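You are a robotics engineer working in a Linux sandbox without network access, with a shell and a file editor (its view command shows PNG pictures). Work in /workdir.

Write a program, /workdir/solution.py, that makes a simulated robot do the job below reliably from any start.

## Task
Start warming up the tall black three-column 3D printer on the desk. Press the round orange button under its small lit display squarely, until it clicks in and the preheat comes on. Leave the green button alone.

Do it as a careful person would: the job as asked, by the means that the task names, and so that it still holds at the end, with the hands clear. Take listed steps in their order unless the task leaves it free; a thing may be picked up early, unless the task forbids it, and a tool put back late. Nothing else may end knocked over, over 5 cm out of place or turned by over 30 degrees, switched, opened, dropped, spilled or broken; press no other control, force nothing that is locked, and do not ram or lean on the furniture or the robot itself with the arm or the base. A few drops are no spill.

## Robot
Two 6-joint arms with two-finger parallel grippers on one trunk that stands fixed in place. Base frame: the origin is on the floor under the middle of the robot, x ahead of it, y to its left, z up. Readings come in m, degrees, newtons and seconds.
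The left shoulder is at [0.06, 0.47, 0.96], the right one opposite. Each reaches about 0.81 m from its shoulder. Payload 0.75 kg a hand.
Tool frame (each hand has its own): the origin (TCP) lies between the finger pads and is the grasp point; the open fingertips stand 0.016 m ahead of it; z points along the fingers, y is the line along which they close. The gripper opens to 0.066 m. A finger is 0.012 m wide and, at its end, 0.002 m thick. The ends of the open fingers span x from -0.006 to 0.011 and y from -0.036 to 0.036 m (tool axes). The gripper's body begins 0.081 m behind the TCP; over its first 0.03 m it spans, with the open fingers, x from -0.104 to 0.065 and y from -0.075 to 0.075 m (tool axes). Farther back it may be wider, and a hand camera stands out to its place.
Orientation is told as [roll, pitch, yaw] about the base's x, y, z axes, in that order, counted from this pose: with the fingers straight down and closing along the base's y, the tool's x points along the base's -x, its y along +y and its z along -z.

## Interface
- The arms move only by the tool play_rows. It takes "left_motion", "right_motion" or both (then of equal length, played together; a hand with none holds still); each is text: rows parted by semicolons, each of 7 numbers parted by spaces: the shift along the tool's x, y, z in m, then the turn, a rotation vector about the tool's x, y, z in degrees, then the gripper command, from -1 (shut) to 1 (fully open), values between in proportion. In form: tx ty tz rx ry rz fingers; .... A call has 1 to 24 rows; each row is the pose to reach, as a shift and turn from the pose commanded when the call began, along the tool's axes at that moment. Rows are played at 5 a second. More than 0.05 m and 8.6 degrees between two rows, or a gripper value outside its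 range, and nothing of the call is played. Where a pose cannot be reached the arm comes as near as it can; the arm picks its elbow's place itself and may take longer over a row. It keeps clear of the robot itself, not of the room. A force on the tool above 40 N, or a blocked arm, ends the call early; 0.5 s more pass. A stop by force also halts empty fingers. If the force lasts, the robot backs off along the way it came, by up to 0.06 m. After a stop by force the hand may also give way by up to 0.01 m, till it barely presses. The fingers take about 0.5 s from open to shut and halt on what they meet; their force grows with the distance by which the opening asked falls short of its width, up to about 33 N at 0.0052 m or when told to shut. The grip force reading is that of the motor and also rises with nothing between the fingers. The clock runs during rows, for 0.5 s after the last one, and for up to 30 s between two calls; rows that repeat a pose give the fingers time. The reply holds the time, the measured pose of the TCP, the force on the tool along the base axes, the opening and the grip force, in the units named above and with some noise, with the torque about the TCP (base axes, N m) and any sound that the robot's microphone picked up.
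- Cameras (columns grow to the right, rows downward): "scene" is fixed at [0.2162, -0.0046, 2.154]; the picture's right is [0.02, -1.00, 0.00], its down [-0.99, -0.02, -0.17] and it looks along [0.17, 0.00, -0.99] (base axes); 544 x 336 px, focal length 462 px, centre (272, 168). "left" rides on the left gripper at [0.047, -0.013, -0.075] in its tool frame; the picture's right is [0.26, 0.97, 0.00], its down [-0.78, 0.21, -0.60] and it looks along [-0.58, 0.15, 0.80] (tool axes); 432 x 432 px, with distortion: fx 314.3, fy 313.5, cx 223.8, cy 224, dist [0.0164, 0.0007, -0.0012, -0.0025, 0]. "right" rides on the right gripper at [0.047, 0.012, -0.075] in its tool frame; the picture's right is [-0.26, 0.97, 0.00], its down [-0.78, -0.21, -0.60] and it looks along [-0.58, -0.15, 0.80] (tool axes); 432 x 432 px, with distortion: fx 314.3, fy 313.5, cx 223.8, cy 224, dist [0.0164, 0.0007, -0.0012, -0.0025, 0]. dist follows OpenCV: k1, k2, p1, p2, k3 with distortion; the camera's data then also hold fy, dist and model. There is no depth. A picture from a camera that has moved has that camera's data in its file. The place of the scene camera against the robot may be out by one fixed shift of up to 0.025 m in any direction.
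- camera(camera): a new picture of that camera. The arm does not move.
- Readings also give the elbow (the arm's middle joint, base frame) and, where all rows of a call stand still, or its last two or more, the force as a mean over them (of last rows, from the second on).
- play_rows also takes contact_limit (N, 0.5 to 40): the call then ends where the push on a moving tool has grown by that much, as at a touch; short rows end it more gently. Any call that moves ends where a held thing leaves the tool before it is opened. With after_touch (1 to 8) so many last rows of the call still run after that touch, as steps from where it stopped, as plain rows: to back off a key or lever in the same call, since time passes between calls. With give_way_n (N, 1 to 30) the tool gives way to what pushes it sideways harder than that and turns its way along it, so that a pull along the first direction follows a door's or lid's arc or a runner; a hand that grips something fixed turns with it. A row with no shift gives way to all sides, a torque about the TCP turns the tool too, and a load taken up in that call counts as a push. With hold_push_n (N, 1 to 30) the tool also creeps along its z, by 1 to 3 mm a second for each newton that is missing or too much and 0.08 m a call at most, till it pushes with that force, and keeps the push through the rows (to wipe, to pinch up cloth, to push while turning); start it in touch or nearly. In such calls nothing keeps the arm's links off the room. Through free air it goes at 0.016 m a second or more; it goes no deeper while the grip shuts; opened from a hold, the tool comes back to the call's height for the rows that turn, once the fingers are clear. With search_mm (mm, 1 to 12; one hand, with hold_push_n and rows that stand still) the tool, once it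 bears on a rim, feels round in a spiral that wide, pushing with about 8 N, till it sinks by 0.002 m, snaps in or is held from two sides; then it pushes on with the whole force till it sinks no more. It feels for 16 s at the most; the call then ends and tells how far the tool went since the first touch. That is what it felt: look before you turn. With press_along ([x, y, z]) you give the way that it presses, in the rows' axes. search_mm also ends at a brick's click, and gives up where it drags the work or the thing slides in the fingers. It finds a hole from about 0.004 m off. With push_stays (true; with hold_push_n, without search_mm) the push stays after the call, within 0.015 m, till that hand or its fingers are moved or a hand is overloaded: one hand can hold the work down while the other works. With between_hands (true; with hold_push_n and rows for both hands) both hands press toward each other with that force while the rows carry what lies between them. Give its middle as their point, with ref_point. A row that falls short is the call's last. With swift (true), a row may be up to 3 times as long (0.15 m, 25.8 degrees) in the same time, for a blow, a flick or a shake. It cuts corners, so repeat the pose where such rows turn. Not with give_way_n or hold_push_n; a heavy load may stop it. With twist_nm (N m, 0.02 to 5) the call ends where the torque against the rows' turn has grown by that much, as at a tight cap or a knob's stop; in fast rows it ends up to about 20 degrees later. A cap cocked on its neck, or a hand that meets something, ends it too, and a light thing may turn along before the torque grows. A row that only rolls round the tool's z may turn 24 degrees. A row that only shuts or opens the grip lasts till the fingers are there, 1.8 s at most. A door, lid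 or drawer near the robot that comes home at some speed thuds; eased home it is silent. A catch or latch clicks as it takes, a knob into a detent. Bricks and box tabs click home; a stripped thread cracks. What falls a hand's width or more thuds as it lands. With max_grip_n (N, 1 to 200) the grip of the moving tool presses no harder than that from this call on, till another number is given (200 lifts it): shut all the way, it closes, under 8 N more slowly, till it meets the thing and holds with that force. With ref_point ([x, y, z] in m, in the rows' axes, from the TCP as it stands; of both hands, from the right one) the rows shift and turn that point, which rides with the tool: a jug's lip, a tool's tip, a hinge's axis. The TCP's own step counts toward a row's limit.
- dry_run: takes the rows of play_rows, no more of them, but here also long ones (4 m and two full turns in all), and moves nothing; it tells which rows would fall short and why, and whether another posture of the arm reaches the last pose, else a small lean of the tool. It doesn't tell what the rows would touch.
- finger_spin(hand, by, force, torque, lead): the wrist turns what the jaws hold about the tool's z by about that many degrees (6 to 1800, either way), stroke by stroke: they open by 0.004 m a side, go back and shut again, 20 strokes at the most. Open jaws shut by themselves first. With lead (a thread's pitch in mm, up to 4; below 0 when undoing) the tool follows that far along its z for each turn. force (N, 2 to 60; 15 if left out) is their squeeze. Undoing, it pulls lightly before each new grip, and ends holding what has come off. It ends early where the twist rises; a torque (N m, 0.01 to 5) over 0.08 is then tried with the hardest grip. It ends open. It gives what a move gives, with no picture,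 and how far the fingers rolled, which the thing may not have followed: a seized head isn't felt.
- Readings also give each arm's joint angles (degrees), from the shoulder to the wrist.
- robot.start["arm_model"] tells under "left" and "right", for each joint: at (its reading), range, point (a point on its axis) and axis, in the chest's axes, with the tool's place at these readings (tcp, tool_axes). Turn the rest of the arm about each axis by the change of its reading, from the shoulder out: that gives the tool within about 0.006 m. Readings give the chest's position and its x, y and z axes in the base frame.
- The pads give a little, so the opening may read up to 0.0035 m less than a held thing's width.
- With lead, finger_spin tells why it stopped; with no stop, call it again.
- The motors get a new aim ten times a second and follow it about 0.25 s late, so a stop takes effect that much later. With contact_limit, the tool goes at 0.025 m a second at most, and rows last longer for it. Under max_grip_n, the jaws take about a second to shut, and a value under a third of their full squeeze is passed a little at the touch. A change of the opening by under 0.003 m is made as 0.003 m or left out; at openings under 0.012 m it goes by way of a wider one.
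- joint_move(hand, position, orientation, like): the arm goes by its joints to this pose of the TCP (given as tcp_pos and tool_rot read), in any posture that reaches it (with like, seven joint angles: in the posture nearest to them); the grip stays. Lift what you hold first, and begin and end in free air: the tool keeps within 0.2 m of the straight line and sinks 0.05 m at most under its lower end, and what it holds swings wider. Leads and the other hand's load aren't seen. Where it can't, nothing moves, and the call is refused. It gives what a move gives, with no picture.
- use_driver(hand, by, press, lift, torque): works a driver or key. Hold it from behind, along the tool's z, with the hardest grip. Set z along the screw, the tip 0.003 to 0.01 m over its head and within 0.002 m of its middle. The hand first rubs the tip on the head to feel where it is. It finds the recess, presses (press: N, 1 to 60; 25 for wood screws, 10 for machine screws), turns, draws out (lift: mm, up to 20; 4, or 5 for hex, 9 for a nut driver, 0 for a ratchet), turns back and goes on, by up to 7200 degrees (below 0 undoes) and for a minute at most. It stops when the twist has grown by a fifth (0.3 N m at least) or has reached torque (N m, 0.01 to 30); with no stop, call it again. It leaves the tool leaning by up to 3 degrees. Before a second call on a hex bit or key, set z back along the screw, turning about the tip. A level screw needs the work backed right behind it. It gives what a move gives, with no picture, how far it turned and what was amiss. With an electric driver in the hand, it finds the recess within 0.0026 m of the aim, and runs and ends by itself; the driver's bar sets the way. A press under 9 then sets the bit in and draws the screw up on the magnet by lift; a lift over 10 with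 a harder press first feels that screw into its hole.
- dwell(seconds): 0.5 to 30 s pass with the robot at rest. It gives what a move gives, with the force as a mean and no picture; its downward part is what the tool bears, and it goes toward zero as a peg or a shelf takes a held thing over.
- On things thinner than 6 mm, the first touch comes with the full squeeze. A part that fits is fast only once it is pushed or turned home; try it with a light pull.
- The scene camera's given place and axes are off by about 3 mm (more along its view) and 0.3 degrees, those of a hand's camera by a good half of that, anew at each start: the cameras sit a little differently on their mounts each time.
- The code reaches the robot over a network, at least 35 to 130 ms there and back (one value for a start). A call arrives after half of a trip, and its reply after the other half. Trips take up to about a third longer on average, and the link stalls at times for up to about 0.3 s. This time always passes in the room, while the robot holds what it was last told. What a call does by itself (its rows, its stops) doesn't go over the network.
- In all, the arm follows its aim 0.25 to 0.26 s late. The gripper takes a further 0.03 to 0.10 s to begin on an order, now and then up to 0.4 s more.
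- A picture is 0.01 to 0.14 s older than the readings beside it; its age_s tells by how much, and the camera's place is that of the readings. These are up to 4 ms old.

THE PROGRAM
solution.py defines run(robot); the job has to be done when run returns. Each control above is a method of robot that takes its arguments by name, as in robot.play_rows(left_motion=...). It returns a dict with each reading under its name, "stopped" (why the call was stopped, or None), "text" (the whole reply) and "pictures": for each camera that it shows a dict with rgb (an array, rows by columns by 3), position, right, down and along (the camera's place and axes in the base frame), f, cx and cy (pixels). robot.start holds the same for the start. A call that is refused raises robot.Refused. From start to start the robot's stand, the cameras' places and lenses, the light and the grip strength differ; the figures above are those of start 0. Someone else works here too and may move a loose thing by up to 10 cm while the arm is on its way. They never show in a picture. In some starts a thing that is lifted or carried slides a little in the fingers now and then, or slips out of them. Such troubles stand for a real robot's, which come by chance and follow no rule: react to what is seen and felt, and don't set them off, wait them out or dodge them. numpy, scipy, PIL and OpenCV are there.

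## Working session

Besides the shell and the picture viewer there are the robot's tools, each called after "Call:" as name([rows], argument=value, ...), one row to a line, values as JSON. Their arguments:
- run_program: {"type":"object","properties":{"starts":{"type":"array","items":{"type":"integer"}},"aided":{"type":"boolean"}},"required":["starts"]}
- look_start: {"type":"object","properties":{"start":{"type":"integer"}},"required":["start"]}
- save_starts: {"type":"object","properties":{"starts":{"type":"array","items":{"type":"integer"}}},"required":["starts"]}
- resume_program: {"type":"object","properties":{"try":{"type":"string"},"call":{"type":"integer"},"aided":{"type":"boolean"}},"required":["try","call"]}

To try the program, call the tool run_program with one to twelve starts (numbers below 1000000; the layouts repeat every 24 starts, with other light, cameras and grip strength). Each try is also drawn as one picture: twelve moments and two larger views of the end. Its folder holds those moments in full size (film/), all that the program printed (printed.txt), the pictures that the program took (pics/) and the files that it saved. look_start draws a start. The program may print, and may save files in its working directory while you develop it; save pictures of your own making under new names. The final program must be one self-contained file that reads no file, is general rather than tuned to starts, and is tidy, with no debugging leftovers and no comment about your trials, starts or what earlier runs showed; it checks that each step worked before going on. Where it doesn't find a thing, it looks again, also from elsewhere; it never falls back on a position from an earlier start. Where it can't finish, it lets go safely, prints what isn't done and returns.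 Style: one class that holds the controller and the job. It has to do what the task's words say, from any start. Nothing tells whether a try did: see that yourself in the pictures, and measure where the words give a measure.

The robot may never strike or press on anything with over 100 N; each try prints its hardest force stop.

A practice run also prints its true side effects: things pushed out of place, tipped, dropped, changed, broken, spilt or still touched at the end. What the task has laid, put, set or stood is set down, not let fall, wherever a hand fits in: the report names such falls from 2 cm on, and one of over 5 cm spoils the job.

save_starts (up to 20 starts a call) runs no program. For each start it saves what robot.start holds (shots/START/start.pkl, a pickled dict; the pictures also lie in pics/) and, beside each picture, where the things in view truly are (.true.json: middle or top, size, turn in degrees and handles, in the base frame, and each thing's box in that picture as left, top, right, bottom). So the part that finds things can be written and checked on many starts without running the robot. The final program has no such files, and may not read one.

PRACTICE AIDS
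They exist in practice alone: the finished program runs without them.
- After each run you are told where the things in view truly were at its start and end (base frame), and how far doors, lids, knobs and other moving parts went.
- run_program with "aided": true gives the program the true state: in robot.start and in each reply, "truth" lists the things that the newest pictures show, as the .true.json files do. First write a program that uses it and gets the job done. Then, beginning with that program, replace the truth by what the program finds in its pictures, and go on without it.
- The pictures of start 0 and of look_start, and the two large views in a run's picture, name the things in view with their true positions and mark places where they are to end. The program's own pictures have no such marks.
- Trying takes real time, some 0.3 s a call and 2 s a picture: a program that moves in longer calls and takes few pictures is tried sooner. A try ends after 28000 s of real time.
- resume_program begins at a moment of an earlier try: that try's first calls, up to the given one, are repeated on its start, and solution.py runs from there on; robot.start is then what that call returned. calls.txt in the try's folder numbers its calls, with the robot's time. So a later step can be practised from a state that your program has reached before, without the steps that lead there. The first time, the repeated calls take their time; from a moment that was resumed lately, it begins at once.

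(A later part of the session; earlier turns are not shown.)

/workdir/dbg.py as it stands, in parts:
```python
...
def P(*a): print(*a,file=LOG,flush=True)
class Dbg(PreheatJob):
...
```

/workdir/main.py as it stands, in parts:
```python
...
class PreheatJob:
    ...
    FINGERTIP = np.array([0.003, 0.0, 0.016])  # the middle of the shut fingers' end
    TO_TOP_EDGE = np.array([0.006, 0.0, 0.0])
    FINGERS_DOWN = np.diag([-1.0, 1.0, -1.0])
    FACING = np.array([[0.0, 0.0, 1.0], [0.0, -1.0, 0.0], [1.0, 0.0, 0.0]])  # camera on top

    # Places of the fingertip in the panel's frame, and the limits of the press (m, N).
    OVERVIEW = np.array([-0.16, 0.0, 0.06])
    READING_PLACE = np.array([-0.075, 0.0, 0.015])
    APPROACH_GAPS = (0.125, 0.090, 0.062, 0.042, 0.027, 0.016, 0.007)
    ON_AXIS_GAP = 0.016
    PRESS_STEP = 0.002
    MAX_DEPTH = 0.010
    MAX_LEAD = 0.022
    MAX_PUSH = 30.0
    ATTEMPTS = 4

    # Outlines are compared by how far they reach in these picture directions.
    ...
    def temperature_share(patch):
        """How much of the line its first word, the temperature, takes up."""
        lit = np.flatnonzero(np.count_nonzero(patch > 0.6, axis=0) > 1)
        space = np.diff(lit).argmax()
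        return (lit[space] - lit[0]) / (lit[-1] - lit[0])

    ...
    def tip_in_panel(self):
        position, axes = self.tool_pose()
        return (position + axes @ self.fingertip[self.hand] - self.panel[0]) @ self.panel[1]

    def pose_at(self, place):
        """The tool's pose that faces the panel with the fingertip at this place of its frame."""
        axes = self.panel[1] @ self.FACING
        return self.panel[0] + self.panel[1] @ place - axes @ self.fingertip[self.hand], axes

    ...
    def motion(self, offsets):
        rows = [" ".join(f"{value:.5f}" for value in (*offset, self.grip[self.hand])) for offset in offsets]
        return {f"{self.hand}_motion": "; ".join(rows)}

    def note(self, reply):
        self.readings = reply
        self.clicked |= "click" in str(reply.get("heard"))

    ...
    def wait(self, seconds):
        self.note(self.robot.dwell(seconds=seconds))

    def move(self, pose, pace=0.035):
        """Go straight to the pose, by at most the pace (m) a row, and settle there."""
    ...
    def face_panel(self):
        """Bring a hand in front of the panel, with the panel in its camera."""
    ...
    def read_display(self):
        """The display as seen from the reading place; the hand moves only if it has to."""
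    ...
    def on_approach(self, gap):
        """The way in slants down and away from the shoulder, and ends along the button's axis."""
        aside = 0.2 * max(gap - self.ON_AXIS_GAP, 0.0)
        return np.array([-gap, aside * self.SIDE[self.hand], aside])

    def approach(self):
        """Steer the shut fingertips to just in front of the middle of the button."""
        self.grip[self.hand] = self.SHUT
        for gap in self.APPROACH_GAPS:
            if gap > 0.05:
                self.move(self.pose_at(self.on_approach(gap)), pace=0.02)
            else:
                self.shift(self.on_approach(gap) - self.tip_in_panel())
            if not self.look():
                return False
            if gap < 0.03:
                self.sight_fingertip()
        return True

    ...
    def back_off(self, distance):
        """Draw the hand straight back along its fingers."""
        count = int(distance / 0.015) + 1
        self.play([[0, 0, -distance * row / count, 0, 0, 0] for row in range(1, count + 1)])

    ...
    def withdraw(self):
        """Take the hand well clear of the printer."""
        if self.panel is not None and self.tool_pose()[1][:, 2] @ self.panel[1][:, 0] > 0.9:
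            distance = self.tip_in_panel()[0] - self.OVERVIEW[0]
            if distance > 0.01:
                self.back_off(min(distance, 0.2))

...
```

Call:
run_program(starts=[0,2,4,7], aided=true)

```text
start 0: the program ran to its end; ended at 284 s after 112 calls; force stops 2, the hardest at 40 N; side effects: none; picture: runs/014_start0/film.png
truly, at the start (base frame, m): delta printer preheat button middle [0.531, -0.002, 1.132], slid to -0.0 (shut 0.0, open 0.003); bed printer print head middle [0.622, -0.602, 0.957], slid to 0.0 (shut 0.0, open 0.22); portable monitor middle [0.493, -0.274, 0.817], turned -119.0 degrees
truly, at the end (base frame, m): delta printer preheat button middle [0.531, -0.003, 1.132], slid to -0.0 (shut 0.0, open 0.003); delta printer print button middle [0.531, -0.039, 1.132], slid to -0.0 (shut 0.0, open 0.003); delta printer middle [0.709, 0.11, 1.166], turned -180.0 degrees; delta printer print head middle [0.676, 0.117, 1.236], slid to 0.0005 (shut 0.0, open 0.297); bed printer print head middle [0.622, -0.602, 0.957], slid to 0.0 (shut 0.0, open 0.22); portable monitor middle [0.493, -0.274, 0.817], turned -119.0 degrees; delta printer power switch middle [0.54, 0.163, 0.755], turned to 24.0 degrees (shut -24.0, open 24.0)
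truly, parts that move: delta printer preheat button slides from 0 (shut) to 3 (open) mm: -0 at the start, -0 to 3 on the way, -0 at the end; bed printer print head slides from 0 (shut) to 220 (open) mm: 0 at the start, 0 to 0 on the way, 0 at the end; delta printer print button slides from 0 (shut) to 3 (open) mm: -0 at the start, -0 to -0 on the way, -0 at the end; delta printer print head slides from 0 (shut) to 297 (open) mm: 0.1 at the start, 0.1 to 0.5 on the way, 0.5 at the end; delta printer power switch turns from -24 (shut) to 24 (open) degrees: 24 at the start, 24 to 24 on the way, 24 at the end
A5 from [-7.7  0.3  0.1] to [ 2.3 -1.  -0. ] [3.0] |F| 25->35  click 0.383 ok
C5 from [-6.7 -0.6 -0.7] to [ 2.1 -3.2 -0.7] [2.5] |F| 24->14  the force on the tool passed it click 0.317 ok
B5 from [-7.2 -0.4  0.1] to [-17.8  -5.  -14.8] [-0.0] |F| 24->25  click 0.383 ok
A6 from [-7.  -0.7  0.3] to [ 2.5 -2.3 -0.1] [3.0] |F| 23->35  click 0.324 ok
C4 from [-7.6 -0.5 -0.2] to [ 2.5 -1.1 -0. ] [3.0] |F| 23->5  the force on the tool passed it click 0.378 ok
A4 from [-6.9  0.2 -0.5] to [ 1.8 -0.2  0.2] [3.0] |F| 22->26  click 0.324 ok

start 2: the program ran to its end; ended at 158 s after 78 calls; force stops 0; side effects: none; picture: runs/014_start2/film.png
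truly, at the start (base frame, m): delta printer preheat button middle [0.481, -0.002, 1.132], slid to -0.0 (shut 0.0, open 0.003); bed printer print head middle [0.572, -0.602, 0.957], slid to 0.0 (shut 0.0, open 0.22); bed printer gantry middle [0.604, -0.685, 0.965], slid to 0.0 (shut 0.0, open 0.1); portable monitor middle [0.443, -0.274, 0.817], turned -119.0 degrees; bed printer left levelling wheel middle [0.432, -0.64, 0.774], turned to 120.0 degrees (shut 0.0, open 240.0); bed printer power switch middle [0.448, -0.545, 0.742], turned to -24.0 degrees (shut -24.0, open 24.0)
truly, at the end (base frame, m): delta printer preheat button middle [0.481, -0.002, 1.132], slid to -0.0 (shut 0.0, open 0.003); delta printer print button middle [0.481, -0.038, 1.132], slid to -0.0 (shut 0.0, open 0.003); delta printer middle [0.659, 0.11, 1.166], turned -180.0 degrees; delta printer print head middle [0.626, 0.118, 1.236], slid to 0.0002 (shut 0.0, open 0.297); bed printer print head middle [0.572, -0.602, 0.957], slid to 0.0 (shut 0.0, open 0.22); bed printer gantry middle [0.604, -0.685, 0.965], slid to 0.0 (shut 0.0, open 0.1); portable monitor middle [0.443, -0.274, 0.817], turned -119.0 degrees; delta printer power switch middle [0.49, 0.164, 0.755], turned to 24.0 degrees (shut -24.0, open 24.0); bed printer left levelling wheel middle [0.432, -0.64, 0.774], turned to 120.0 degrees (shut 0.0, open 240.0); bed printer power switch middle [0.448, -0.545, 0.742], turned to -24.0 degrees (shut -24.0, open 24.0)
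truly, parts that move: delta printer preheat button slides from 0 (shut) to 3 (open) mm: -0 at the start, -0 to 3 on the way, -0 at the end; bed printer print head slides from 0 (shut) to 220 (open) mm: 0 at the start, 0 to 0 on the way, 0 at the end; bed printer gantry slides from 0 (shut) to 100 (open) mm: 0 at the start, 0 to 0 on the way, 0 at the end; bed printer left levelling wheel turns from 0 (shut) to 240 (open) degrees: 120 at the start, 120 to 120 on the way, 120 at the end; bed printer power switch turns from -24 (shut) to 24 (open) degrees: -24 at the start, -24 to -24 on the way, -24 at the end; delta printer print button slides from 0 (shut) to 3 (open) mm: -0 at the start, -0 to -0 on the way, -0 at the end; delta printer print head slides from 0 (shut) to 297 (open) mm: 0.1 at the start, 0.1 to 0.2 on the way, 0.2 at the end; delta printer power switch turns from -24 (shut) to 24 (open) degrees: 24 at the start, 24 to 24 on the way, 24 at the end
A5 from [-7.3 -1.5 -0.7] to [ 1.3 -1.9  0.2] [3.0] |F| 25->35  click 0.383 ok
approach failed
B5 from [-7.5 -1.2  1.3] to [-20.5  -7.3 -15.1] [-0.0] |F| 25->27  click 0.324 ok
approach failed
approach failed
A4 from [-7.8  0.2 -0.1] to [ 1.8 -0.8  0.7] [3.0] |F| 25->28  click 0.381 ok

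start 4: the program ran to its end; ended at 283 s after 112 calls; force stops 0; side effects: none; picture: runs/014_start4/film.png
truly, at the start (base frame, m): delta printer preheat button middle [0.481, 0.048, 1.132], slid to -0.0 (shut 0.0, open 0.003); bed printer print head middle [0.572, -0.552, 0.957], slid to 0.0 (shut 0.0, open 0.22); bed printer gantry middle [0.604, -0.635, 0.965], slid to 0.0 (shut 0.0, open 0.1); bed printer left levelling wheel middle [0.432, -0.59, 0.774], turned to 120.0 degrees (shut 0.0, open 240.0); bed printer power switch middle [0.448, -0.495, 0.742], turned to -24.0 degrees (shut -24.0, open 24.0); delta printer middle [0.659, 0.16, 1.166], turned -180.0 degrees; portable monitor middle [0.443, -0.224, 0.817], turned -119.0 degrees; delta printer print head middle [0.626, 0.168, 1.236], slid to 0.0001 (shut 0.0, open 0.297)
truly, at the end (base frame, m): delta printer preheat button middle [0.481, 0.048, 1.132], slid to -0.0 (shut 0.0, open 0.003); delta printer print button middle [0.481, 0.012, 1.132], slid to -0.0 (shut 0.0, open 0.003); delta printer middle [0.659, 0.16, 1.166], turned -180.0 degrees; delta printer print head middle [0.626, 0.168, 1.236], slid to 0.0004 (shut 0.0, open 0.297); bed printer print head middle [0.572, -0.552, 0.957], slid to 0.0 (shut 0.0, open 0.22); bed printer gantry middle [0.604, -0.635, 0.965], slid to 0.0 (shut 0.0, open 0.1); bed printer left levelling wheel middle [0.432, -0.59, 0.774], turned to 120.0 degrees (shut 0.0, open 240.0); portable monitor middle [0.443, -0.224, 0.817], turned -119.0 degrees; bed printer power switch middle [0.448, -0.495, 0.742], turned to -24.0 degrees (shut -24.0, open 24.0); delta printer power switch middle [0.49, 0.214, 0.755], turned to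 24.0 degrees (shut -24.0, open 24.0)
truly, parts that move: delta printer preheat button slides from 0 (shut) to 3 (open) mm: -0 at the start, -0 to 3 on the way, -0 at the end; bed printer print head slides from 0 (shut) to 220 (open) mm: 0 at the start, 0 to 0 on the way, 0 at the end; bed printer gantry slides from 0 (shut) to 100 (open) mm: 0 at the start, 0 to 0 on the way, 0 at the end; bed printer left levelling wheel turns from 0 (shut) to 240 (open) degrees: 120 at the start, 120 to 120 on the way, 120 at the end; bed printer power switch turns from -24 (shut) to 24 (open) degrees: -24 at the start, -24 to -24 on the way, -24 at the end; delta printer print head slides from 0 (shut) to 297 (open) mm: 0.1 at the start, 0.1 to 0.4 on the way, 0.4 at the end; delta printer print button slides from 0 (shut) to 3 (open) mm: -0 at the start, -0 to -0 on the way, -0 at the end; delta printer power switch turns from -24 (shut) to 24 (open) degrees: 24 at the start, 24 to 24 on the way, 24 at the end
A5 from [-7.4 -0.2 -0.5] to [ 3.6  0.2 -0.3] [2.3] |F| 18->20  click 0.378 ok
C5 from [-6.6 -0.7 -0.1] to [ 5.  -0.8 -0.3] [3.0] |F| 17->27  click 0.324 ok
B5 from [-7.5 -0.8  0.5] to [-16.2  -4.7  -9.6] [-0.0] |F| 18->20  click 0.383 ok
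A6 from [-7.1 -0.2  0.3] to [ 4.2 -0.4  0.6] [3.0] |F| 18->22  click 0.324 ok
C4 from [-7.2 -0.2  0.4] to [ 4.6 -0.2  0.8] [3.0] |F| 16->18  click 0.383 ok
A4 from [-8.4 -0.2  1.2] to [ 3.6 -0.2  1.3] [2.2] |F| 16->20  click 0.324 ok

start 7: the program ran to its end; ended at 284 s after 112 calls; force stops 0; side effects: none; picture: runs/014_start7/film.png
truly, at the start (base frame, m): delta printer preheat button middle [0.481, 0.048, 1.132], slid to -0.0 (shut 0.0, open 0.003); bed printer print head middle [0.572, -0.552, 0.957], slid to 0.0 (shut 0.0, open 0.22); bed printer gantry middle [0.604, -0.635, 0.965], slid to 0.0 (shut 0.0, open 0.1); bed printer left levelling wheel middle [0.432, -0.59, 0.774], turned to 120.0 degrees (shut 0.0, open 240.0); bed printer power switch middle [0.448, -0.495, 0.742], turned to -24.0 degrees (shut -24.0, open 24.0); portable monitor middle [0.443, -0.224, 0.817], turned -119.0 degrees; delta printer middle [0.659, 0.16, 1.166], turned -180.0 degrees
truly, at the end (base frame, m): delta printer preheat button middle [0.481, 0.048, 1.132], slid to -0.0 (shut 0.0, open 0.003); delta printer print button middle [0.481, 0.012, 1.132], slid to -0.0 (shut 0.0, open 0.003); delta printer middle [0.659, 0.16, 1.166], turned -180.0 degrees; delta printer print head middle [0.626, 0.168, 1.236], slid to 0.0004 (shut 0.0, open 0.297); bed printer print head middle [0.572, -0.552, 0.957], slid to 0.0 (shut 0.0, open 0.22); bed printer gantry middle [0.604, -0.635, 0.965], slid to 0.0 (shut 0.0, open 0.1); bed printer left levelling wheel middle [0.432, -0.59, 0.774], turned to 120.0 degrees (shut 0.0, open 240.0); bed printer power switch middle [0.448, -0.495, 0.742], turned to -24.0 degrees (shut -24.0, open 24.0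); portable monitor middle [0.443, -0.224, 0.817], turned -119.0 degrees
truly, parts that move: delta printer preheat button slides from 0 (shut) to 3 (open) mm: -0 at the start, -0 to 3 on the way, -0 at the end; bed printer print head slides from 0 (shut) to 220 (open) mm: 0 at the start, 0 to 0 on the way, 0 at the end; bed printer gantry slides from 0 (shut) to 100 (open) mm: 0 at the start, 0 to 0 on the way, 0 at the end; bed printer left levelling wheel turns from 0 (shut) to 240 (open) degrees: 120 at the start, 120 to 120 on the way, 120 at the end; bed printer power switch turns from -24 (shut) to 24 (open) degrees: -24 at the start, -24 to -24 on the way, -24 at the end; delta printer print button slides from 0 (shut) to 3 (open) mm: -0 at the start, -0 to -0 on the way, -0 at the end; delta printer print head slides from 0 (shut) to 297 (open) mm: 0.1 at the start, 0.1 to 0.4 on the way, 0.4 at the end; delta printer power switch turns from -24 (shut) to 24 (open) degrees: 24 at the start, 24 to 24 on the way, 24 at the end
A5 from [-6.2  0.2  0.1] to [3.2 0.4 0.6] [0.6] |F| 19->21  NOCLICK 0.321 NOT TOGGLED
C5 from [-8.1 -0.  -1.3] to [ 6.1 -0.5 -1.3] [3.0] |F| 18->23  click 0.383 ok
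B5 from [-6.4 -1.1 -0.1] to [-3.1 -3.9 -9.3] [-0.0] |F| 19->21  click 0.321 ok
A6 from [-8.7  1.6 -0.1] to [4.6 0.7 0.2] [1.3] |F| 18->22  NOCLICK 0.383 ok
C4 from [-7.3 -0.1  0.8] to [ 6.2 -0.2  0.4] [3.0] |F| 20->25  click 0.324 ok
A4 from [-7.5  0.8 -0.4] to [ 3.9  1.1 -1. ] [0.2] |F| 20->21  NOCLICK 0.321 NOT TOGGLED
```

```bash
cd /workdir && for s in 0 2 4 7; do grep -A1 "PRESS B5" runs/014_start$s/log.txt | cut -c1-300; done; grep -n -B6 -A2 "look False" runs/014_start2/log.txt | cut -c1-170 | head -40; cat runs/014_start7/calls.txt | sed -n 46,56p
```

```text
PRESS B5
 t 112.5 tip [-17.8  -5.  -14.8] F [12.3, -22.2, 0.5] [-0.0, -0.0]  click 
PRESS B5
 t 69.5 tip [-20.5  -7.3 -15.1] F [9.8, -25.6, -0.1] [-0.0, -0.0]  click 
PRESS B5
 t 111.7 tip [-16.2  -4.7  -9.6] F [9.2, -17.7, 0.4] [-0.0, -0.0]  click 
PRESS B5
 t 112.3 tip [-3.1 -3.9 -9.3] F [10.8, -17.9, -0.7] [-0.0, -0.0]  click 
26-   look True tip [-77.2   1.3  10.9] panel [ 454.3  -38.7 1159.9] [-0.3 -5.7 -5. ] lean [ 0.1  0.  -0.4] 0.18
27-   display share 0.383 
28- t 53.1 tip [-120.4   -2.1   17.9] F [4.5, -23.3, -0.4] [-0.0, -0.0]   
29- t 54.3 tip [-93.7  15.1  13.4] F [2.8, -22.8, 0.4] [-0.0, -0.0]   
30-   look True tip [-93.2  17.4  12. ] panel [ 453.5  -40.7 1161.2] [-0.5 -5.6 -4.8] lean [ 0.1  0.4 -0.1] 0.18
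31- t 55.8 tip [-61.3  17.5  26.3] F [-7.3, 20.4, -3.8] [-0.0, -0.0]   
32:   look False tip [-61.3  17.5  26.3] panel [ 453.5  -40.7 1161.2] [-0.5 -5.6 -4.8] lean [-0.1 -0.2  1.8] 0.9
33- t 58.0 tip [-156.9   10.2   12.3] F [1.9, -22.0, -0.8] [-0.0, -0.0]   
34- t 59.5 tip [-94.7  21.3  25.2] F [-3.8, 16.1, -5.2] [-0.0, -0.0]   
--
54-   look True tip [-74.3   3.6   4.3] panel [ 453.7  -39.3 1158.9] [-0.3 -5.7 -4.9] lean [ 0.6  0.2 -0.4] 0.15
55-   display share 0.324 change 0.427
56- t 104.1 tip [-120.     6.3    8. ] F [3.5, -22.6, 0.2] [-0.0, -0.0]   
57- t 105.3 tip [-92.3  14.4  10.7] F [-0.8, 3.4, -7.3] [-0.0, -0.0]   
58-   look True tip [-91.4  16.9   7.7] panel [ 452.6  -40.8 1161.4] [-0.4 -5.4 -4.3] lean [ 0.7  0.1 -0.3] 0.15
59- t 106.7 tip [-62.6  17.2  29.1] F [-5.4, 20.6, -4.3] [-0.0, -0.0]   
60:   look False tip [-62.6  17.2  29.1] panel [ 452.6  -40.8 1161.4] [-0.4 -5.4 -4.3] lean [ 0.  -0.3  1.7] 0.9
61- t 108.8 tip [-157.4    6.5   12.8] F [2.0, -23.1, 0.1] [-0.0, -0.0]   
62- t 110.3 tip [-92.3  19.8  13.8] F [-1.2, 2.7, -5.4] [-0.0, -0.0]   
63-   look True tip [-93.4  19.   13.8] panel [ 453.7  -40.2 1162.2] [-0.3 -5.9 -4.4] lean [-0.5  0.9  0.3] 0.13
64- t 111.7 tip [-61.1  15.   25.7] F [-7.2, 20.0, -3.9] [-0.0, -0.0]   
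65:   look False tip [-61.1  15.   25.7] panel [ 453.7  -40.2 1162.2] [-0.3 -5.9 -4.4] lean [-0.2 -0.   1.8] 0.9
66- t 113.8 tip [-158.9    6.9   11.4] F [2.4, -22.5, 0.4] [-0.0, -0.0]   
67- t 115.4 tip [-92.1  18.3  15.6] F [-2.7, 8.9, -6.0] [-0.0, -0.0]   
46 105.1 s camera
47 106.4 s play_rows
48 106.5 s camera
49 107.9 s play_rows
50 108.0 s camera
51 109.3 s play_rows
52 109.5 s camera
53 112.3 s play_rows
54 113.7 s play_rows
55 144.3 s dwell
56 145.5 s play_rows
```

```bash
cd /workdir && python3 - <<'EOF'
s=open('main.py').read()
s=s.replace("(0.125, 0.090, 0.062, 0.042, 0.027, 0.016, 0.007)","(0.125, 0.095, 0.068, 0.045, 0.028, 0.016, 0.007)")
s=s.replace('''        self.grip[self.hand] = self.SHUT
        for gap in self.APPROACH_GAPS:
            if gap > 0.05:
                self.move(self.pose_at(self.on_approach(gap)), pace=0.02)
            else:
''','''        for gap in self.APPROACH_GAPS:
            if gap > 0.05:
                self.grip[self.hand] = self.OPEN
                self.move(self.pose_at(self.on_approach(gap)), pace=0.02)
            else:
                self.grip[self.hand] = self.SHUT
''')
open('main.py','w').write(s)
EOF
cat > exp1.py <<'EOF'
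def run(robot):
    J=Dbg(robot);J.face_panel()
    state=False;res=[]
    for n,step in [(5,3),(8,3),(5,4),(6,2),(6,1),(3,3)]:
        if not J.approach(): print('approach failed');J.withdraw();continue
        tip=J.tip_in_panel();J.clicked=False;F0=np.array(J.readings['left_wrist_force']);t0=J.readings['time_s']
        P('PRESS',n,step)
        k=int(20/step)
        rows=[[0,0,step*.001*i,0,0,0] for i in range(1,k+1)]+[[0,0,step*.001*k-.015*i,0,0,0] for i in (1,2)]
        J.note(robot.play_rows(contact_limit=n,after_touch=2,**J.motion(rows)))
        r=J.readings;P(r['text']);P(r.keys())
        end=J.tip_in_panel()
        J.wait(30.);p=J.read_display();sh=J.temperature_share(p);new=sh>.35
        print(n,step,'from',tip*1e3,'to %.1f'%(end[0]*1e3),'%.1fs'%(r['time_s']-t0),(r['stopped'] or '')[:62],'click' if J.clicked else 'NOCLICK','%.3f'%sh,'ok' if new!=state else 'NOT TOGGLED')
        state=new
        J.back_off(.08)
EOF
cat main.py dbg.py exp1.py > solution.py
```

```text
(no output)
```

Call:
run_program(starts=[0,2,7], aided=true)

```text
start 0: the program ran to its end; ended at 293 s after 118 calls; force stops 0; side effects: none; picture: runs/015_start0/film.png
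truly, at the start (base frame, m): delta printer preheat button middle [0.531, -0.002, 1.132], slid to -0.0 (shut 0.0, open 0.003); bed printer print head middle [0.622, -0.602, 0.957], slid to 0.0 (shut 0.0, open 0.22); portable monitor middle [0.493, -0.274, 0.817], turned -119.0 degrees
truly, at the end (base frame, m): delta printer preheat button middle [0.531, -0.002, 1.132], slid to -0.0 (shut 0.0, open 0.003); delta printer print button middle [0.531, -0.038, 1.132], slid to -0.0 (shut 0.0, open 0.003); delta printer middle [0.709, 0.11, 1.166], turned -180.0 degrees; delta printer print head middle [0.676, 0.118, 1.236], slid to 0.0004 (shut 0.0, open 0.297); bed printer print head middle [0.622, -0.602, 0.957], slid to 0.0 (shut 0.0, open 0.22); portable monitor middle [0.493, -0.274, 0.817], turned -119.0 degrees
truly, parts that move: delta printer preheat button slides from 0 (shut) to 3 (open) mm: -0 at the start, -0 to -0 on the way, -0 at the end; bed printer print head slides from 0 (shut) to 220 (open) mm: 0 at the start, 0 to 0 on the way, 0 at the end; delta printer print button slides from 0 (shut) to 3 (open) mm: -0 at the start, -0 to -0 on the way, -0 at the end; delta printer print head slides from 0 (shut) to 297 (open) mm: 0.1 at the start, 0.1 to 0.4 on the way, 0.4 at the end; delta printer power switch turns from -24 (shut) to 24 (open) degrees: 24 at the start, 24 to 24 on the way, 24 at the end
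5 3 from [-7.4  0.2  0.4] to -23.7 2.9s  click 0.380 ok
8 3 from [-7.2  0.  -0.2] to -23.3 3.0s  click 0.324 ok
5 4 from [-7.9 -0.5 -0. ] to -23.3 2.9s  click 0.378 ok
6 2 from [-7.2  0.  -0.9] to -22.9 3.4s  click 0.324 ok
6 1 from [-7.1  0.4 -0.1] to -23.0 4.5s  click 0.383 ok
3 3 from [-7.4 -0.4  0.1] to -26.2 2.7s  click 0.383 NOT TOGGLED

start 2: the program ran to its end; ended at 289 s after 123 calls; force stops 0; side effects: none; picture: runs/015_start2/film.png
truly, at the start (base frame, m): delta printer preheat button middle [0.481, -0.002, 1.132], slid to -0.0 (shut 0.0, open 0.003); bed printer print head middle [0.572, -0.602, 0.957], slid to 0.0 (shut 0.0, open 0.22); bed printer gantry middle [0.604, -0.685, 0.965], slid to 0.0 (shut 0.0, open 0.1); portable monitor middle [0.443, -0.274, 0.817], turned -119.0 degrees; bed printer left levelling wheel middle [0.432, -0.64, 0.774], turned to 120.0 degrees (shut 0.0, open 240.0); bed printer power switch middle [0.448, -0.545, 0.742], turned to -24.0 degrees (shut -24.0, open 24.0)
truly, at the end (base frame, m): delta printer preheat button middle [0.481, -0.002, 1.132], slid to -0.0 (shut 0.0, open 0.003); delta printer print button middle [0.481, -0.038, 1.132], slid to -0.0 (shut 0.0, open 0.003); delta printer middle [0.659, 0.11, 1.166], turned -180.0 degrees; delta printer print head middle [0.626, 0.118, 1.236], slid to 0.0004 (shut 0.0, open 0.297); bed printer print head middle [0.572, -0.602, 0.957], slid to 0.0 (shut 0.0, open 0.22); bed printer gantry middle [0.604, -0.685, 0.965], slid to 0.0 (shut 0.0, open 0.1); portable monitor middle [0.443, -0.274, 0.817], turned -119.0 degrees; bed printer left levelling wheel middle [0.432, -0.64, 0.774], turned to 120.0 degrees (shut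 0.0, open 240.0); delta printer power switch middle [0.49, 0.164, 0.755], turned to 24.0 degrees (shut -24.0, open 24.0); bed printer power switch middle [0.448, -0.545, 0.742], turned to -24.0 degrees (shut -24.0, open 24.0)
truly, parts that move: delta printer preheat button slides from 0 (shut) to 3 (open) mm: -0 at the start, -0 to -0 on the way, -0 at the end; bed printer print head slides from 0 (shut) to 220 (open) mm: 0 at the start, 0 to 0 on the way, 0 at the end; bed printer gantry slides from 0 (shut) to 100 (open) mm: 0 at the start, 0 to 0 on the way, 0 at the end; bed printer left levelling wheel turns from 0 (shut) to 240 (open) degrees: 120 at the start, 120 to 120 on the way, 120 at the end; bed printer power switch turns from -24 (shut) to 24 (open) degrees: -24 at the start, -24 to -24 on the way, -24 at the end; delta printer print button slides from 0 (shut) to 3 (open) mm: -0 at the start, -0 to -0 on the way, -0 at the end; delta printer print head slides from 0 (shut) to 297 (open) mm: 0.1 at the start, 0.1 to 0.4 on the way, 0.4 at the end; delta printer power switch turns from -24 (shut) to 24 (open) degrees: 24 at the start, 24 to 24 on the way, 24 at the end
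5 3 from [-7.   0.3  1.3] to -26.9 2.8s  click 0.383 ok
8 3 from [-8.3 -0.1  0.9] to -25.5 2.9s  click 0.324 ok
5 4 from [-6.4 -1.9 -0.1] to -25.2 2.7s  click 0.381 ok
6 2 from [-6.7 -1.9  1.5] to -25.2 3.1s  click 0.324 ok
6 1 from [-8.  -0.6  1. ] to -32.6 2.6s  NOCLICK 0.324 NOT TOGGLED
3 3 from [-7.3 -2.8  0.6] to -28.1 2.8s  click 0.383 ok

start 7: the program ran to its end; ended at 296 s after 118 calls; force stops 0; side effects: none; picture: runs/015_start7/film.png
truly, at the start (base frame, m): delta printer preheat button middle [0.481, 0.048, 1.132], slid to -0.0 (shut 0.0, open 0.003); bed printer print head middle [0.572, -0.552, 0.957], slid to 0.0 (shut 0.0, open 0.22); bed printer gantry middle [0.604, -0.635, 0.965], slid to 0.0 (shut 0.0, open 0.1); bed printer left levelling wheel middle [0.432, -0.59, 0.774], turned to 120.0 degrees (shut 0.0, open 240.0); bed printer power switch middle [0.448, -0.495, 0.742], turned to -24.0 degrees (shut -24.0, open 24.0); portable monitor middle [0.443, -0.224, 0.817], turned -119.0 degrees; delta printer middle [0.659, 0.16, 1.166], turned -180.0 degrees
truly, at the end (base frame, m): delta printer preheat button middle [0.481, 0.048, 1.132], slid to -0.0 (shut 0.0, open 0.003); delta printer print button middle [0.481, 0.012, 1.132], slid to -0.0 (shut 0.0, open 0.003); delta printer middle [0.659, 0.16, 1.166], turned -180.0 degrees; bed printer print head middle [0.572, -0.552, 0.957], slid to 0.0 (shut 0.0, open 0.22); delta printer print head middle [0.626, 0.168, 1.236], slid to 0.0004 (shut 0.0, open 0.297); bed printer gantry middle [0.604, -0.635, 0.965], slid to 0.0 (shut 0.0, open 0.1); bed printer left levelling wheel middle [0.432, -0.59, 0.774], turned to 120.0 degrees (shut 0.0, open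 240.0); bed printer power switch middle [0.448, -0.495, 0.742], turned to -24.0 degrees (shut -24.0, open 24.0); portable monitor middle [0.443, -0.224, 0.817], turned -119.0 degrees
truly, parts that move: delta printer preheat button slides from 0 (shut) to 3 (open) mm: -0 at the start, -0 to -0 on the way, -0 at the end; bed printer print head slides from 0 (shut) to 220 (open) mm: 0 at the start, 0 to 0 on the way, 0 at the end; bed printer gantry slides from 0 (shut) to 100 (open) mm: 0 at the start, 0 to 0 on the way, 0 at the end; bed printer left levelling wheel turns from 0 (shut) to 240 (open) degrees: 120 at the start, 120 to 120 on the way, 120 at the end; bed printer power switch turns from -24 (shut) to 24 (open) degrees: -24 at the start, -24 to -24 on the way, -24 at the end; delta printer print button slides from 0 (shut) to 3 (open) mm: -0 at the start, -0 to -0 on the way, -0 at the end; delta printer print head slides from 0 (shut) to 297 (open) mm: 0.1 at the start, 0.1 to 0.4 on the way, 0.4 at the end; delta printer power switch turns from -24 (shut) to 24 (open) degrees: 24 at the start, 24 to 24 on the way, 24 at the end
5 3 from [-7.8 -0.3 -1.1] to -7.6 2.9s  click 0.383 ok
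8 3 from [-6.7 -1.2 -0.9] to -5.9 3.1s  click 0.324 ok
5 4 from [-6.6 -0.1 -0.2] to -7.6 2.7s  click 0.383 ok
6 2 from [-7.1  0.6  0.3] to -21.8 3.6s  click 0.324 ok
6 1 from [-7.1  1.  -0.9] to -23.4 5.0s  NOCLICK 0.383 ok
3 3 from [-7.1 -1.9  0.1] to -22.6 3.0s  click 0.383 NOT TOGGLED
```

```bash
cd /workdir && grep -A32 "PRESS 5 3" runs/015_start0/log.txt | cut -c1-400 | grep -v "^right"; grep -A3 "PRESS 5 3" runs/015_start7/log.txt | cut -c1-400;  grep -h -i "touch" runs/015_start*/log.txt | cut -c1-300 | head -20
```

```text
PRESS 5 3
 t 21.5 tip [-23.7  -4.9 -14.4] F [13.2, -21.1, 0.5] [-0.0, -0.0]  click 
time_s: 21.5
left_tcp_pos: [0.488, -0.0053, 1.1131]
left_tool_rot: [2.1, 86.9, -178.8]
left_wrist_force: [13.2, -21.1, 0.5]
left_torque: [-0.09, 0.19, -0.35]
left_finger_gap: 0.0
left_grasp_force: 25.7
left_joint angles: [64.1, 36.7, 0.0, 61.1, -90.5, 63.1, -82.7]
left_elbow: [0.1591, 0.2659, 1.1652]
left joints allow a turn about the tool's z of: [90.0, -250.0]
a touch in row 6; it went on from row 7
chest position: [-0.0001, 0.0, 0.96]
chest axes: [[1.0, 0.0, 0.0], [0.0, 1.0, 0.0], [0.0, 0.0, 1.0]]
heard: click
dict_keys(['stopped', 'text', 'time_s', 'left_tcp_pos', 'left_tool_rot', 'left_wrist_force', 'left_torque', 'left_finger_gap', 'left_grasp_force', 'left_joint angles', 'left_elbow', 'right_tcp_pos', 'right_tool_rot', 'right_wrist_force', 'right_torque', 'right_finger_gap', 'right_grasp_force', 'right_joint angles', 'right_elbow', "left joints allow a turn about the tool's z of", 'a touch in row 6;
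 t 52.1 tip [-27.   -2.9  -8.9] F [4.8, -8.2, -1.9] [-0.0, -0.0]   
 t 53.5 tip [-73.4  -1.9  11.7] F [9.8, -20.3, 0.9] [-0.0, -0.0]   
   look True tip [-72.3  -0.3  14.2] panel [ 526.4   -3.  1124.9] [ 0.2  1.8 -1.6] lean [ 0.6  0.4 -0.2] 0.15
   display share 0.380 
 t 55.6 tip [-153.1   -0.2   16.4] F [5.8, -19.5, 0.2] [-0.0, -0.0]   
 t 56.8 tip [-128.6   21.6   22.9] F [4.0, -17.8, 0.4] [-0.0, -0.0]   
   look True tip [-127.4   22.6   25.2] panel [ 525.1   -3.  1122.1] [ 0.4  1.9 -1.2] lean [ 0.4 -0.1  0.3] 0.15
 t 58.3 tip [-97.8  24.   29.1] F [-7.7, 16.3, -3.0] [-0.0, -0.0]   
PRESS 5 3
 t 21.9 tip [ -7.6  -3.5 -10.6] F [10.0, -19.8, -0.3] [-0.0, -0.0]  click 
time_s: 21.9
left_tcp_pos: [0.4591, 0.0586, 1.1096]
a touch in row 6; it went on from row 7
dict_keys(['stopped', 'text', 'time_s', 'left_tcp_pos', 'left_tool_rot', 'left_wrist_force', 'left_torque', 'left_finger_gap', 'left_grasp_force', 'left_joint angles', 'left_elbow', 'right_tcp_pos', 'right_tool_rot', 'right_wrist_force', 'right_torque', 'right_finger_gap', 'right_grasp_force', 'righ
a touch in row 6; it went on from row 7
dict_keys(['stopped', 'text', 'time_s', 'left_tcp_pos', 'left_tool_rot', 'left_wrist_force', 'left_torque', 'left_finger_gap', 'left_grasp_force', 'left_joint angles', 'left_elbow', 'right_tcp_pos', 'right_tool_rot', 'right_wrist_force', 'right_torque', 'right_finger_gap', 'right_grasp_force', 'righ
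a touch in row 5; it went on from row 6
dict_keys(['stopped', 'text', 'time_s', 'left_tcp_pos', 'left_tool_rot', 'left_wrist_force', 'left_torque', 'left_finger_gap', 'left_grasp_force', 'left_joint angles', 'left_elbow', 'right_tcp_pos', 'right_tool_rot', 'right_wrist_force', 'right_torque', 'right_finger_gap', 'right_grasp_force', 'righ
a touch in row 8; it went on from row 11
dict_keys(['stopped', 'text', 'time_s', 'left_tcp_pos', 'left_tool_rot', 'left_wrist_force', 'left_torque', 'left_finger_gap', 'left_grasp_force', 'left_joint angles', 'left_elbow', 'right_tcp_pos', 'right_tool_rot', 'right_wrist_force', 'right_torque', 'right_finger_gap', 'right_grasp_force', 'righ
a touch in row 14; it went on from row 21
dict_keys(['stopped', 'text', 'time_s', 'left_tcp_pos', 'left_tool_rot', 'left_wrist_force', 'left_torque', 'left_finger_gap', 'left_grasp_force', 'left_joint angles', 'left_elbow', 'right_tcp_pos', 'right_tool_rot', 'right_wrist_force', 'right_torque', 'right_finger_gap', 'right_grasp_force', 'righ
a touch in row 4; it went on from row 7
dict_keys(['stopped', 'text', 'time_s', 'left_tcp_pos', 'left_tool_rot', 'left_wrist_force', 'left_torque', 'left_finger_gap', 'left_grasp_force', 'left_joint angles', 'left_elbow', 'right_tcp_pos', 'right_tool_rot', 'right_wrist_force', 'right_torque', 'right_finger_gap', 'right_grasp_force', 'righ
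a touch in row 5; it went on from row 7
dict_keys(['stopped', 'text', 'time_s', 'left_tcp_pos', 'left_tool_rot', 'left_wrist_force', 'left_torque', 'left_finger_gap', 'left_grasp_force', 'left_joint angles', 'left_elbow', 'right_tcp_pos', 'right_tool_rot', 'right_wrist_force', 'right_torque', 'right_finger_gap', 'right_grasp_force', 'righ
a touch in row 6; it went on from row 7
dict_keys(['stopped', 'text', 'time_s', 'left_tcp_pos', 'left_tool_rot', 'left_wrist_force', 'left_torque', 'left_finger_gap', 'left_grasp_force', 'left_joint angles', 'left_elbow', 'right_tcp_pos', 'right_tool_rot', 'right_wrist_force', 'right_torque', 'right_finger_gap', 'right_grasp_force', 'righ
a touch in row 5; it went on from row 6
dict_keys(['stopped', 'text', 'time_s', 'left_tcp_pos', 'left_tool_rot', 'left_wrist_force', 'left_torque', 'left_finger_gap', 'left_grasp_force', 'left_joint angles', 'left_elbow', 'right_tcp_pos', 'right_tool_rot', 'right_wrist_force', 'right_torque', 'right_finger_gap', 'right_grasp_force', 'righ
a touch in row 7; it went on from row 11
dict_keys(['stopped', 'text', 'time_s', 'left_tcp_pos', 'left_tool_rot', 'left_wrist_force', 'left_torque', 'left_finger_gap', 'left_grasp_force', 'left_joint angles', 'left_elbow', 'right_tcp_pos', 'right_tool_rot', 'right_wrist_force', 'right_torque', 'right_finger_gap', 'right_grasp_force', 'righ
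```

```bash
cd /workdir && cat > exp1.py <<'EOF'
def run(robot):
    J=Dbg(robot);J.face_panel()
    state=False;res=[]
    for n,step in [(8,4),(10,3),(10,4),(12,4),(8,5),(10,5),(8,3),(8,4)]:
        if not J.approach(): print('approach failed');J.withdraw();continue
        tip=J.tip_in_panel();J.clicked=False;F0=np.array(J.readings['left_wrist_force']);t0=J.readings['time_s']
        P('PRESS',n,step)
        k=int(np.ceil(27/step))
        rows=[[0,0,step*.001*i,0,0,0] for i in range(1,k+1)]+[[0,0,step*.001*k-.02*i,0,0,0] for i in (1,2)]
        J.note(robot.play_rows(contact_limit=n,after_touch=2,**J.motion(rows)))
        r=J.readings;tt=[l for l in r['text'].split('\n') if 'touch' in l]
        end=J.tip_in_panel()
        J.wait(30.);p=J.read_display();sh=J.temperature_share(p);new=sh>.35
        P('RES',n,step,'from',tip*1e3,'to %.1f'%(end[0]*1e3),'%.1fs'%(r['time_s']-t0),tt[0][:17] if tt else 'NOTOUCH',(r['stopped'] or '')[:62],'click' if J.clicked else 'NOCLICK','%.3f'%sh,'ok' if new!=state else 'NOT TOGGLED')
        state=new
        J.back_off(.08)
EOF
cat main.py dbg.py exp1.py > solution.py
```

```text
(no output)
```

Call:
run_program(starts=[2,3,5,6,7,9], aided=true)

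```text
start 2: the program ran to its end; ended at 387 s after 172 calls; force stops 2, the hardest at 40 N; side effects: none; picture: runs/016_start2/film.png
truly, at the start (base frame, m): delta printer preheat button middle [0.481, -0.002, 1.132], slid to -0.0 (shut 0.0, open 0.003); bed printer print head middle [0.572, -0.602, 0.957], slid to 0.0 (shut 0.0, open 0.22); bed printer gantry middle [0.604, -0.685, 0.965], slid to 0.0 (shut 0.0, open 0.1); portable monitor middle [0.443, -0.274, 0.817], turned -119.0 degrees; bed printer left levelling wheel middle [0.432, -0.64, 0.774], turned to 120.0 degrees (shut 0.0, open 240.0); bed printer power switch middle [0.448, -0.545, 0.742], turned to -24.0 degrees (shut -24.0, open 24.0)
truly, at the end (base frame, m): delta printer preheat button middle [0.482, -0.005, 1.132], slid to -0.0 (shut 0.0, open 0.003); delta printer print button middle [0.483, -0.041, 1.132], slid to -0.0 (shut 0.0, open 0.003); delta printer middle [0.659, 0.109, 1.166], turned -179.0 degrees; delta printer print head middle [0.627, 0.116, 1.234], slid to 0.0025 (shut 0.0, open 0.297); bed printer print head middle [0.572, -0.602, 0.957], slid to 0.0 (shut 0.0, open 0.22); bed printer gantry middle [0.604, -0.685, 0.965], slid to 0.0 (shut 0.0, open 0.1); portable monitor middle [0.443, -0.274, 0.817], turned -119.0 degrees; bed printer left levelling wheel middle [0.432, -0.64, 0.774], turned to 120.0 degrees (shut 0.0, open 240.0); bed printer power switch middle [0.448, -0.545, 0.742], turned to -24.0 degrees (shut -24.0, open 24.0)
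truly, parts that move: delta printer preheat button slides from 0 (shut) to 3 (open) mm: -0 at the start, -0 to 2.3 on the way, -0 at the end; bed printer print head slides from 0 (shut) to 220 (open) mm: 0 at the start, 0 to 0 on the way, 0 at the end; bed printer gantry slides from 0 (shut) to 100 (open) mm: 0 at the start, 0 to 0 on the way, 0 at the end; bed printer left levelling wheel turns from 0 (shut) to 240 (open) degrees: 120 at the start, 120 to 120 on the way, 120 at the end; bed printer power switch turns from -24 (shut) to 24 (open) degrees: -24 at the start, -24 to -24 on the way, -24 at the end; delta printer print button slides from 0 (shut) to 3 (open) mm: -0 at the start, -0 to -0 on the way, -0 at the end; delta printer print head slides from 0 (shut) to 297 (open) mm: 0.1 at the start, 0.1 to 2.5 on the way, 2.5 at the end; delta printer power switch turns from -24 (shut) to 24 (open) degrees: 24 at the start, 24 to 24 on the way, 24 at the end

start 3: the program ran to its end; ended at 374 s after 160 calls; force stops 4, the hardest at 40 N; side effects: none; picture: runs/016_start3/film.png
truly, at the start (base frame, m): delta printer preheat button middle [0.531, -0.002, 1.132], slid to -0.0 (shut 0.0, open 0.003); bed printer print head middle [0.622, -0.602, 0.957], slid to 0.0 (shut 0.0, open 0.22); portable monitor middle [0.493, -0.274, 0.817], turned -119.0 degrees
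truly, at the end (base frame, m): delta printer preheat button middle [0.533, -0.006, 1.132], slid to -0.0 (shut 0.0, open 0.003); delta printer print button middle [0.533, -0.042, 1.132], slid to -0.0 (shut 0.0, open 0.003); delta printer middle [0.709, 0.109, 1.166], turned -179.0 degrees; delta printer print head middle [0.676, 0.116, 1.232], slid to 0.0045 (shut 0.0, open 0.297); bed printer print head middle [0.622, -0.602, 0.957], slid to 0.0 (shut 0.0, open 0.22); portable monitor middle [0.493, -0.274, 0.817], turned -119.0 degrees
truly, parts that move: delta printer preheat button slides from 0 (shut) to 3 (open) mm: -0 at the start, -0 to 2.3 on the way, -0 at the end; bed printer print head slides from 0 (shut) to 220 (open) mm: 0 at the start, 0 to 0 on the way, 0 at the end; delta printer print button slides from 0 (shut) to 3 (open) mm: -0 at the start, -0 to -0 on the way, -0 at the end; delta printer print head slides from 0 (shut) to 297 (open) mm: 0.1 at the start, 0.1 to 4.5 on the way, 4.5 at the end; delta printer power switch turns from -24 (shut) to 24 (open) degrees: 24 at the start, 24 to 24 on the way, 24 at the end

start 5: the program ran to its end; ended at 378 s after 156 calls; force stops 0; side effects: none; picture: runs/016_start5/film.png
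truly, at the start (base frame, m): delta printer preheat button middle [0.481, -0.002, 1.132], slid to -0.0 (shut 0.0, open 0.003); bed printer print head middle [0.572, -0.602, 0.957], slid to 0.0 (shut 0.0, open 0.22); bed printer gantry middle [0.604, -0.685, 0.965], slid to 0.0 (shut 0.0, open 0.1); portable monitor middle [0.443, -0.274, 0.817], turned -119.0 degrees; bed printer left levelling wheel middle [0.432, -0.64, 0.774], turned to 120.0 degrees (shut 0.0, open 240.0); bed printer power switch middle [0.448, -0.545, 0.742], turned to -24.0 degrees (shut -24.0, open 24.0)
truly, at the end (base frame, m): delta printer preheat button middle [0.481, -0.002, 1.132], slid to -0.0 (shut 0.0, open 0.003); delta printer print button middle [0.481, -0.038, 1.132], slid to -0.0 (shut 0.0, open 0.003); delta printer middle [0.659, 0.11, 1.166], turned -180.0 degrees; delta printer print head middle [0.626, 0.118, 1.236], slid to 0.0005 (shut 0.0, open 0.297); bed printer print head middle [0.572, -0.602, 0.957], slid to 0.0 (shut 0.0, open 0.22); bed printer gantry middle [0.604, -0.685, 0.965], slid to 0.0 (shut 0.0, open 0.1); portable monitor middle [0.443, -0.274, 0.817], turned -119.0 degrees; bed printer left levelling wheel middle [0.432, -0.64, 0.774], turned to 120.0 degrees (shut 0.0, open 240.0); bed printer power switch middle [0.448, -0.545, 0.742], turned to -24.0 degrees (shut -24.0, open 24.0)
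truly, parts that move: delta printer preheat button slides from 0 (shut) to 3 (open) mm: -0 at the start, -0 to -0 on the way, -0 at the end; bed printer print head slides from 0 (shut) to 220 (open) mm: 0 at the start, 0 to 0 on the way, 0 at the end; bed printer gantry slides from 0 (shut) to 100 (open) mm: 0 at the start, 0 to 0 on the way, 0 at the end; bed printer left levelling wheel turns from 0 (shut) to 240 (open) degrees: 120 at the start, 120 to 120 on the way, 120 at the end; bed printer power switch turns from -24 (shut) to 24 (open) degrees: -24 at the start, -24 to -24 on the way, -24 at the end; delta printer print button slides from 0 (shut) to 3 (open) mm: -0 at the start, -0 to -0 on the way, -0 at the end; delta printer print head slides from 0 (shut) to 297 (open) mm: 0.1 at the start, 0.1 to 0.5 on the way, 0.5 at the end; delta printer power switch turns from -24 (shut) to 24 (open) degrees: 24 at the start, 24 to 24 on the way, 24 at the end

start 6: the program ran to its end; ended at 380 s after 158 calls; force stops 1, the hardest at 40 N; side effects: none; picture: runs/016_start6/film.png
truly, at the start (base frame, m): delta printer preheat button middle [0.531, -0.002, 1.132], slid to -0.0 (shut 0.0, open 0.003); bed printer print head middle [0.622, -0.602, 0.957], slid to 0.0 (shut 0.0, open 0.22); portable monitor middle [0.493, -0.274, 0.817], turned -119.0 degrees
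truly, at the end (base frame, m): delta printer preheat button middle [0.535, -0.009, 1.132], slid to -0.0 (shut 0.0, open 0.003); delta printer print button middle [0.536, -0.045, 1.132], slid to -0.0 (shut 0.0, open 0.003); delta printer middle [0.709, 0.109, 1.166], turned -178.0 degrees; delta printer print head middle [0.676, 0.115, 1.232], slid to 0.0046 (shut 0.0, open 0.297); bed printer print head middle [0.622, -0.602, 0.957], slid to 0.0 (shut 0.0, open 0.22); portable monitor middle [0.493, -0.274, 0.817], turned -119.0 degrees
truly, parts that move: delta printer preheat button slides from 0 (shut) to 3 (open) mm: -0 at the start, -0 to 2.5 on the way, -0 at the end; bed printer print head slides from 0 (shut) to 220 (open) mm: 0 at the start, 0 to 0 on the way, 0 at the end; delta printer print button slides from 0 (shut) to 3 (open) mm: -0 at the start, -0 to -0 on the way, -0 at the end; delta printer print head slides from 0 (shut) to 297 (open) mm: 0.1 at the start, 0.1 to 4.6 on the way, 4.6 at the end; delta printer power switch turns from -24 (shut) to 24 (open) degrees: 24 at the start, 24 to 24 on the way, 24 at the end

start 7: the program ran to its end; ended at 388 s after 156 calls; force stops 0; side effects: none; picture: runs/016_start7/film.png
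truly, at the start (base frame, m): delta printer preheat button middle [0.481, 0.048, 1.132], slid to -0.0 (shut 0.0, open 0.003); bed printer print head middle [0.572, -0.552, 0.957], slid to 0.0 (shut 0.0, open 0.22); bed printer gantry middle [0.604, -0.635, 0.965], slid to 0.0 (shut 0.0, open 0.1); bed printer left levelling wheel middle [0.432, -0.59, 0.774], turned to 120.0 degrees (shut 0.0, open 240.0); bed printer power switch middle [0.448, -0.495, 0.742], turned to -24.0 degrees (shut -24.0, open 24.0); portable monitor middle [0.443, -0.224, 0.817], turned -119.0 degrees; delta printer middle [0.659, 0.16, 1.166], turned -180.0 degrees
truly, at the end (base frame, m): delta printer preheat button middle [0.481, 0.047, 1.132], slid to -0.0 (shut 0.0, open 0.003); delta printer print button middle [0.481, 0.011, 1.132], slid to -0.0 (shut 0.0, open 0.003); delta printer middle [0.659, 0.16, 1.166], turned -180.0 degrees; bed printer print head middle [0.572, -0.552, 0.957], slid to 0.0 (shut 0.0, open 0.22); delta printer print head middle [0.626, 0.167, 1.236], slid to 0.0005 (shut 0.0, open 0.297); bed printer gantry middle [0.604, -0.635, 0.965], slid to 0.0 (shut 0.0, open 0.1); bed printer left levelling wheel middle [0.432, -0.59, 0.774], turned to 120.0 degrees (shut 0.0, open 240.0); bed printer power switch middle [0.448, -0.495, 0.742], turned to -24.0 degrees (shut -24.0, open 24.0); portable monitor middle [0.443, -0.224, 0.817], turned -119.0 degrees
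truly, parts that move: delta printer preheat button slides from 0 (shut) to 3 (open) mm: -0 at the start, -0 to -0 on the way, -0 at the end; bed printer print head slides from 0 (shut) to 220 (open) mm: 0 at the start, 0 to 0 on the way, 0 at the end; bed printer gantry slides from 0 (shut) to 100 (open) mm: 0 at the start, 0 to 0 on the way, 0 at the end; bed printer left levelling wheel turns from 0 (shut) to 240 (open) degrees: 120 at the start, 120 to 120 on the way, 120 at the end; bed printer power switch turns from -24 (shut) to 24 (open) degrees: -24 at the start, -24 to -24 on the way, -24 at the end; delta printer print button slides from 0 (shut) to 3 (open) mm: -0 at the start, -0 to -0 on the way, -0 at the end; delta printer print head slides from 0 (shut) to 297 (open) mm: 0.1 at the start, 0.1 to 0.5 on the way, 0.5 at the end; delta printer power switch turns from -24 (shut) to 24 (open) degrees: 24 at the start, 24 to 24 on the way, 24 at the end

start 9: the program ran to its end; ended at 376 s after 158 calls; force stops 6, the hardest at 40 N; side effects: none; picture: runs/016_start9/film.png
truly, at the start (base frame, m): delta printer preheat button middle [0.531, -0.002, 1.132], slid to -0.0 (shut 0.0, open 0.003); bed printer print head middle [0.622, -0.602, 0.957], slid to 0.0 (shut 0.0, open 0.22); portable monitor middle [0.493, -0.274, 0.817], turned -119.0 degrees
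truly, at the end (base frame, m): delta printer preheat button middle [0.532, -0.004, 1.132], slid to -0.0 (shut 0.0, open 0.003); delta printer print button middle [0.532, -0.04, 1.132], slid to -0.0 (shut 0.0, open 0.003); delta printer middle [0.709, 0.11, 1.166], turned -179.0 degrees; delta printer print head middle [0.676, 0.117, 1.23], slid to 0.0065 (shut 0.0, open 0.297); bed printer print head middle [0.622, -0.602, 0.957], slid to 0.0 (shut 0.0, open 0.22); portable monitor middle [0.493, -0.274, 0.817], turned -119.0 degrees
truly, parts that move: delta printer preheat button slides from 0 (shut) to 3 (open) mm: -0 at the start, -0 to 2.5 on the way, -0 at the end; bed printer print head slides from 0 (shut) to 220 (open) mm: 0 at the start, 0 to 0 on the way, 0 at the end; delta printer print button slides from 0 (shut) to 3 (open) mm: -0 at the start, -0 to -0 on the way, -0 at the end; delta printer print head slides from 0 (shut) to 297 (open) mm: 0.1 at the start, 0.1 to 6.5 on the way, 6.5 at the end; delta printer power switch turns from -24 (shut) to 24 (open) degrees: 24 at the start, 24 to 24 on the way, 24 at the end
```

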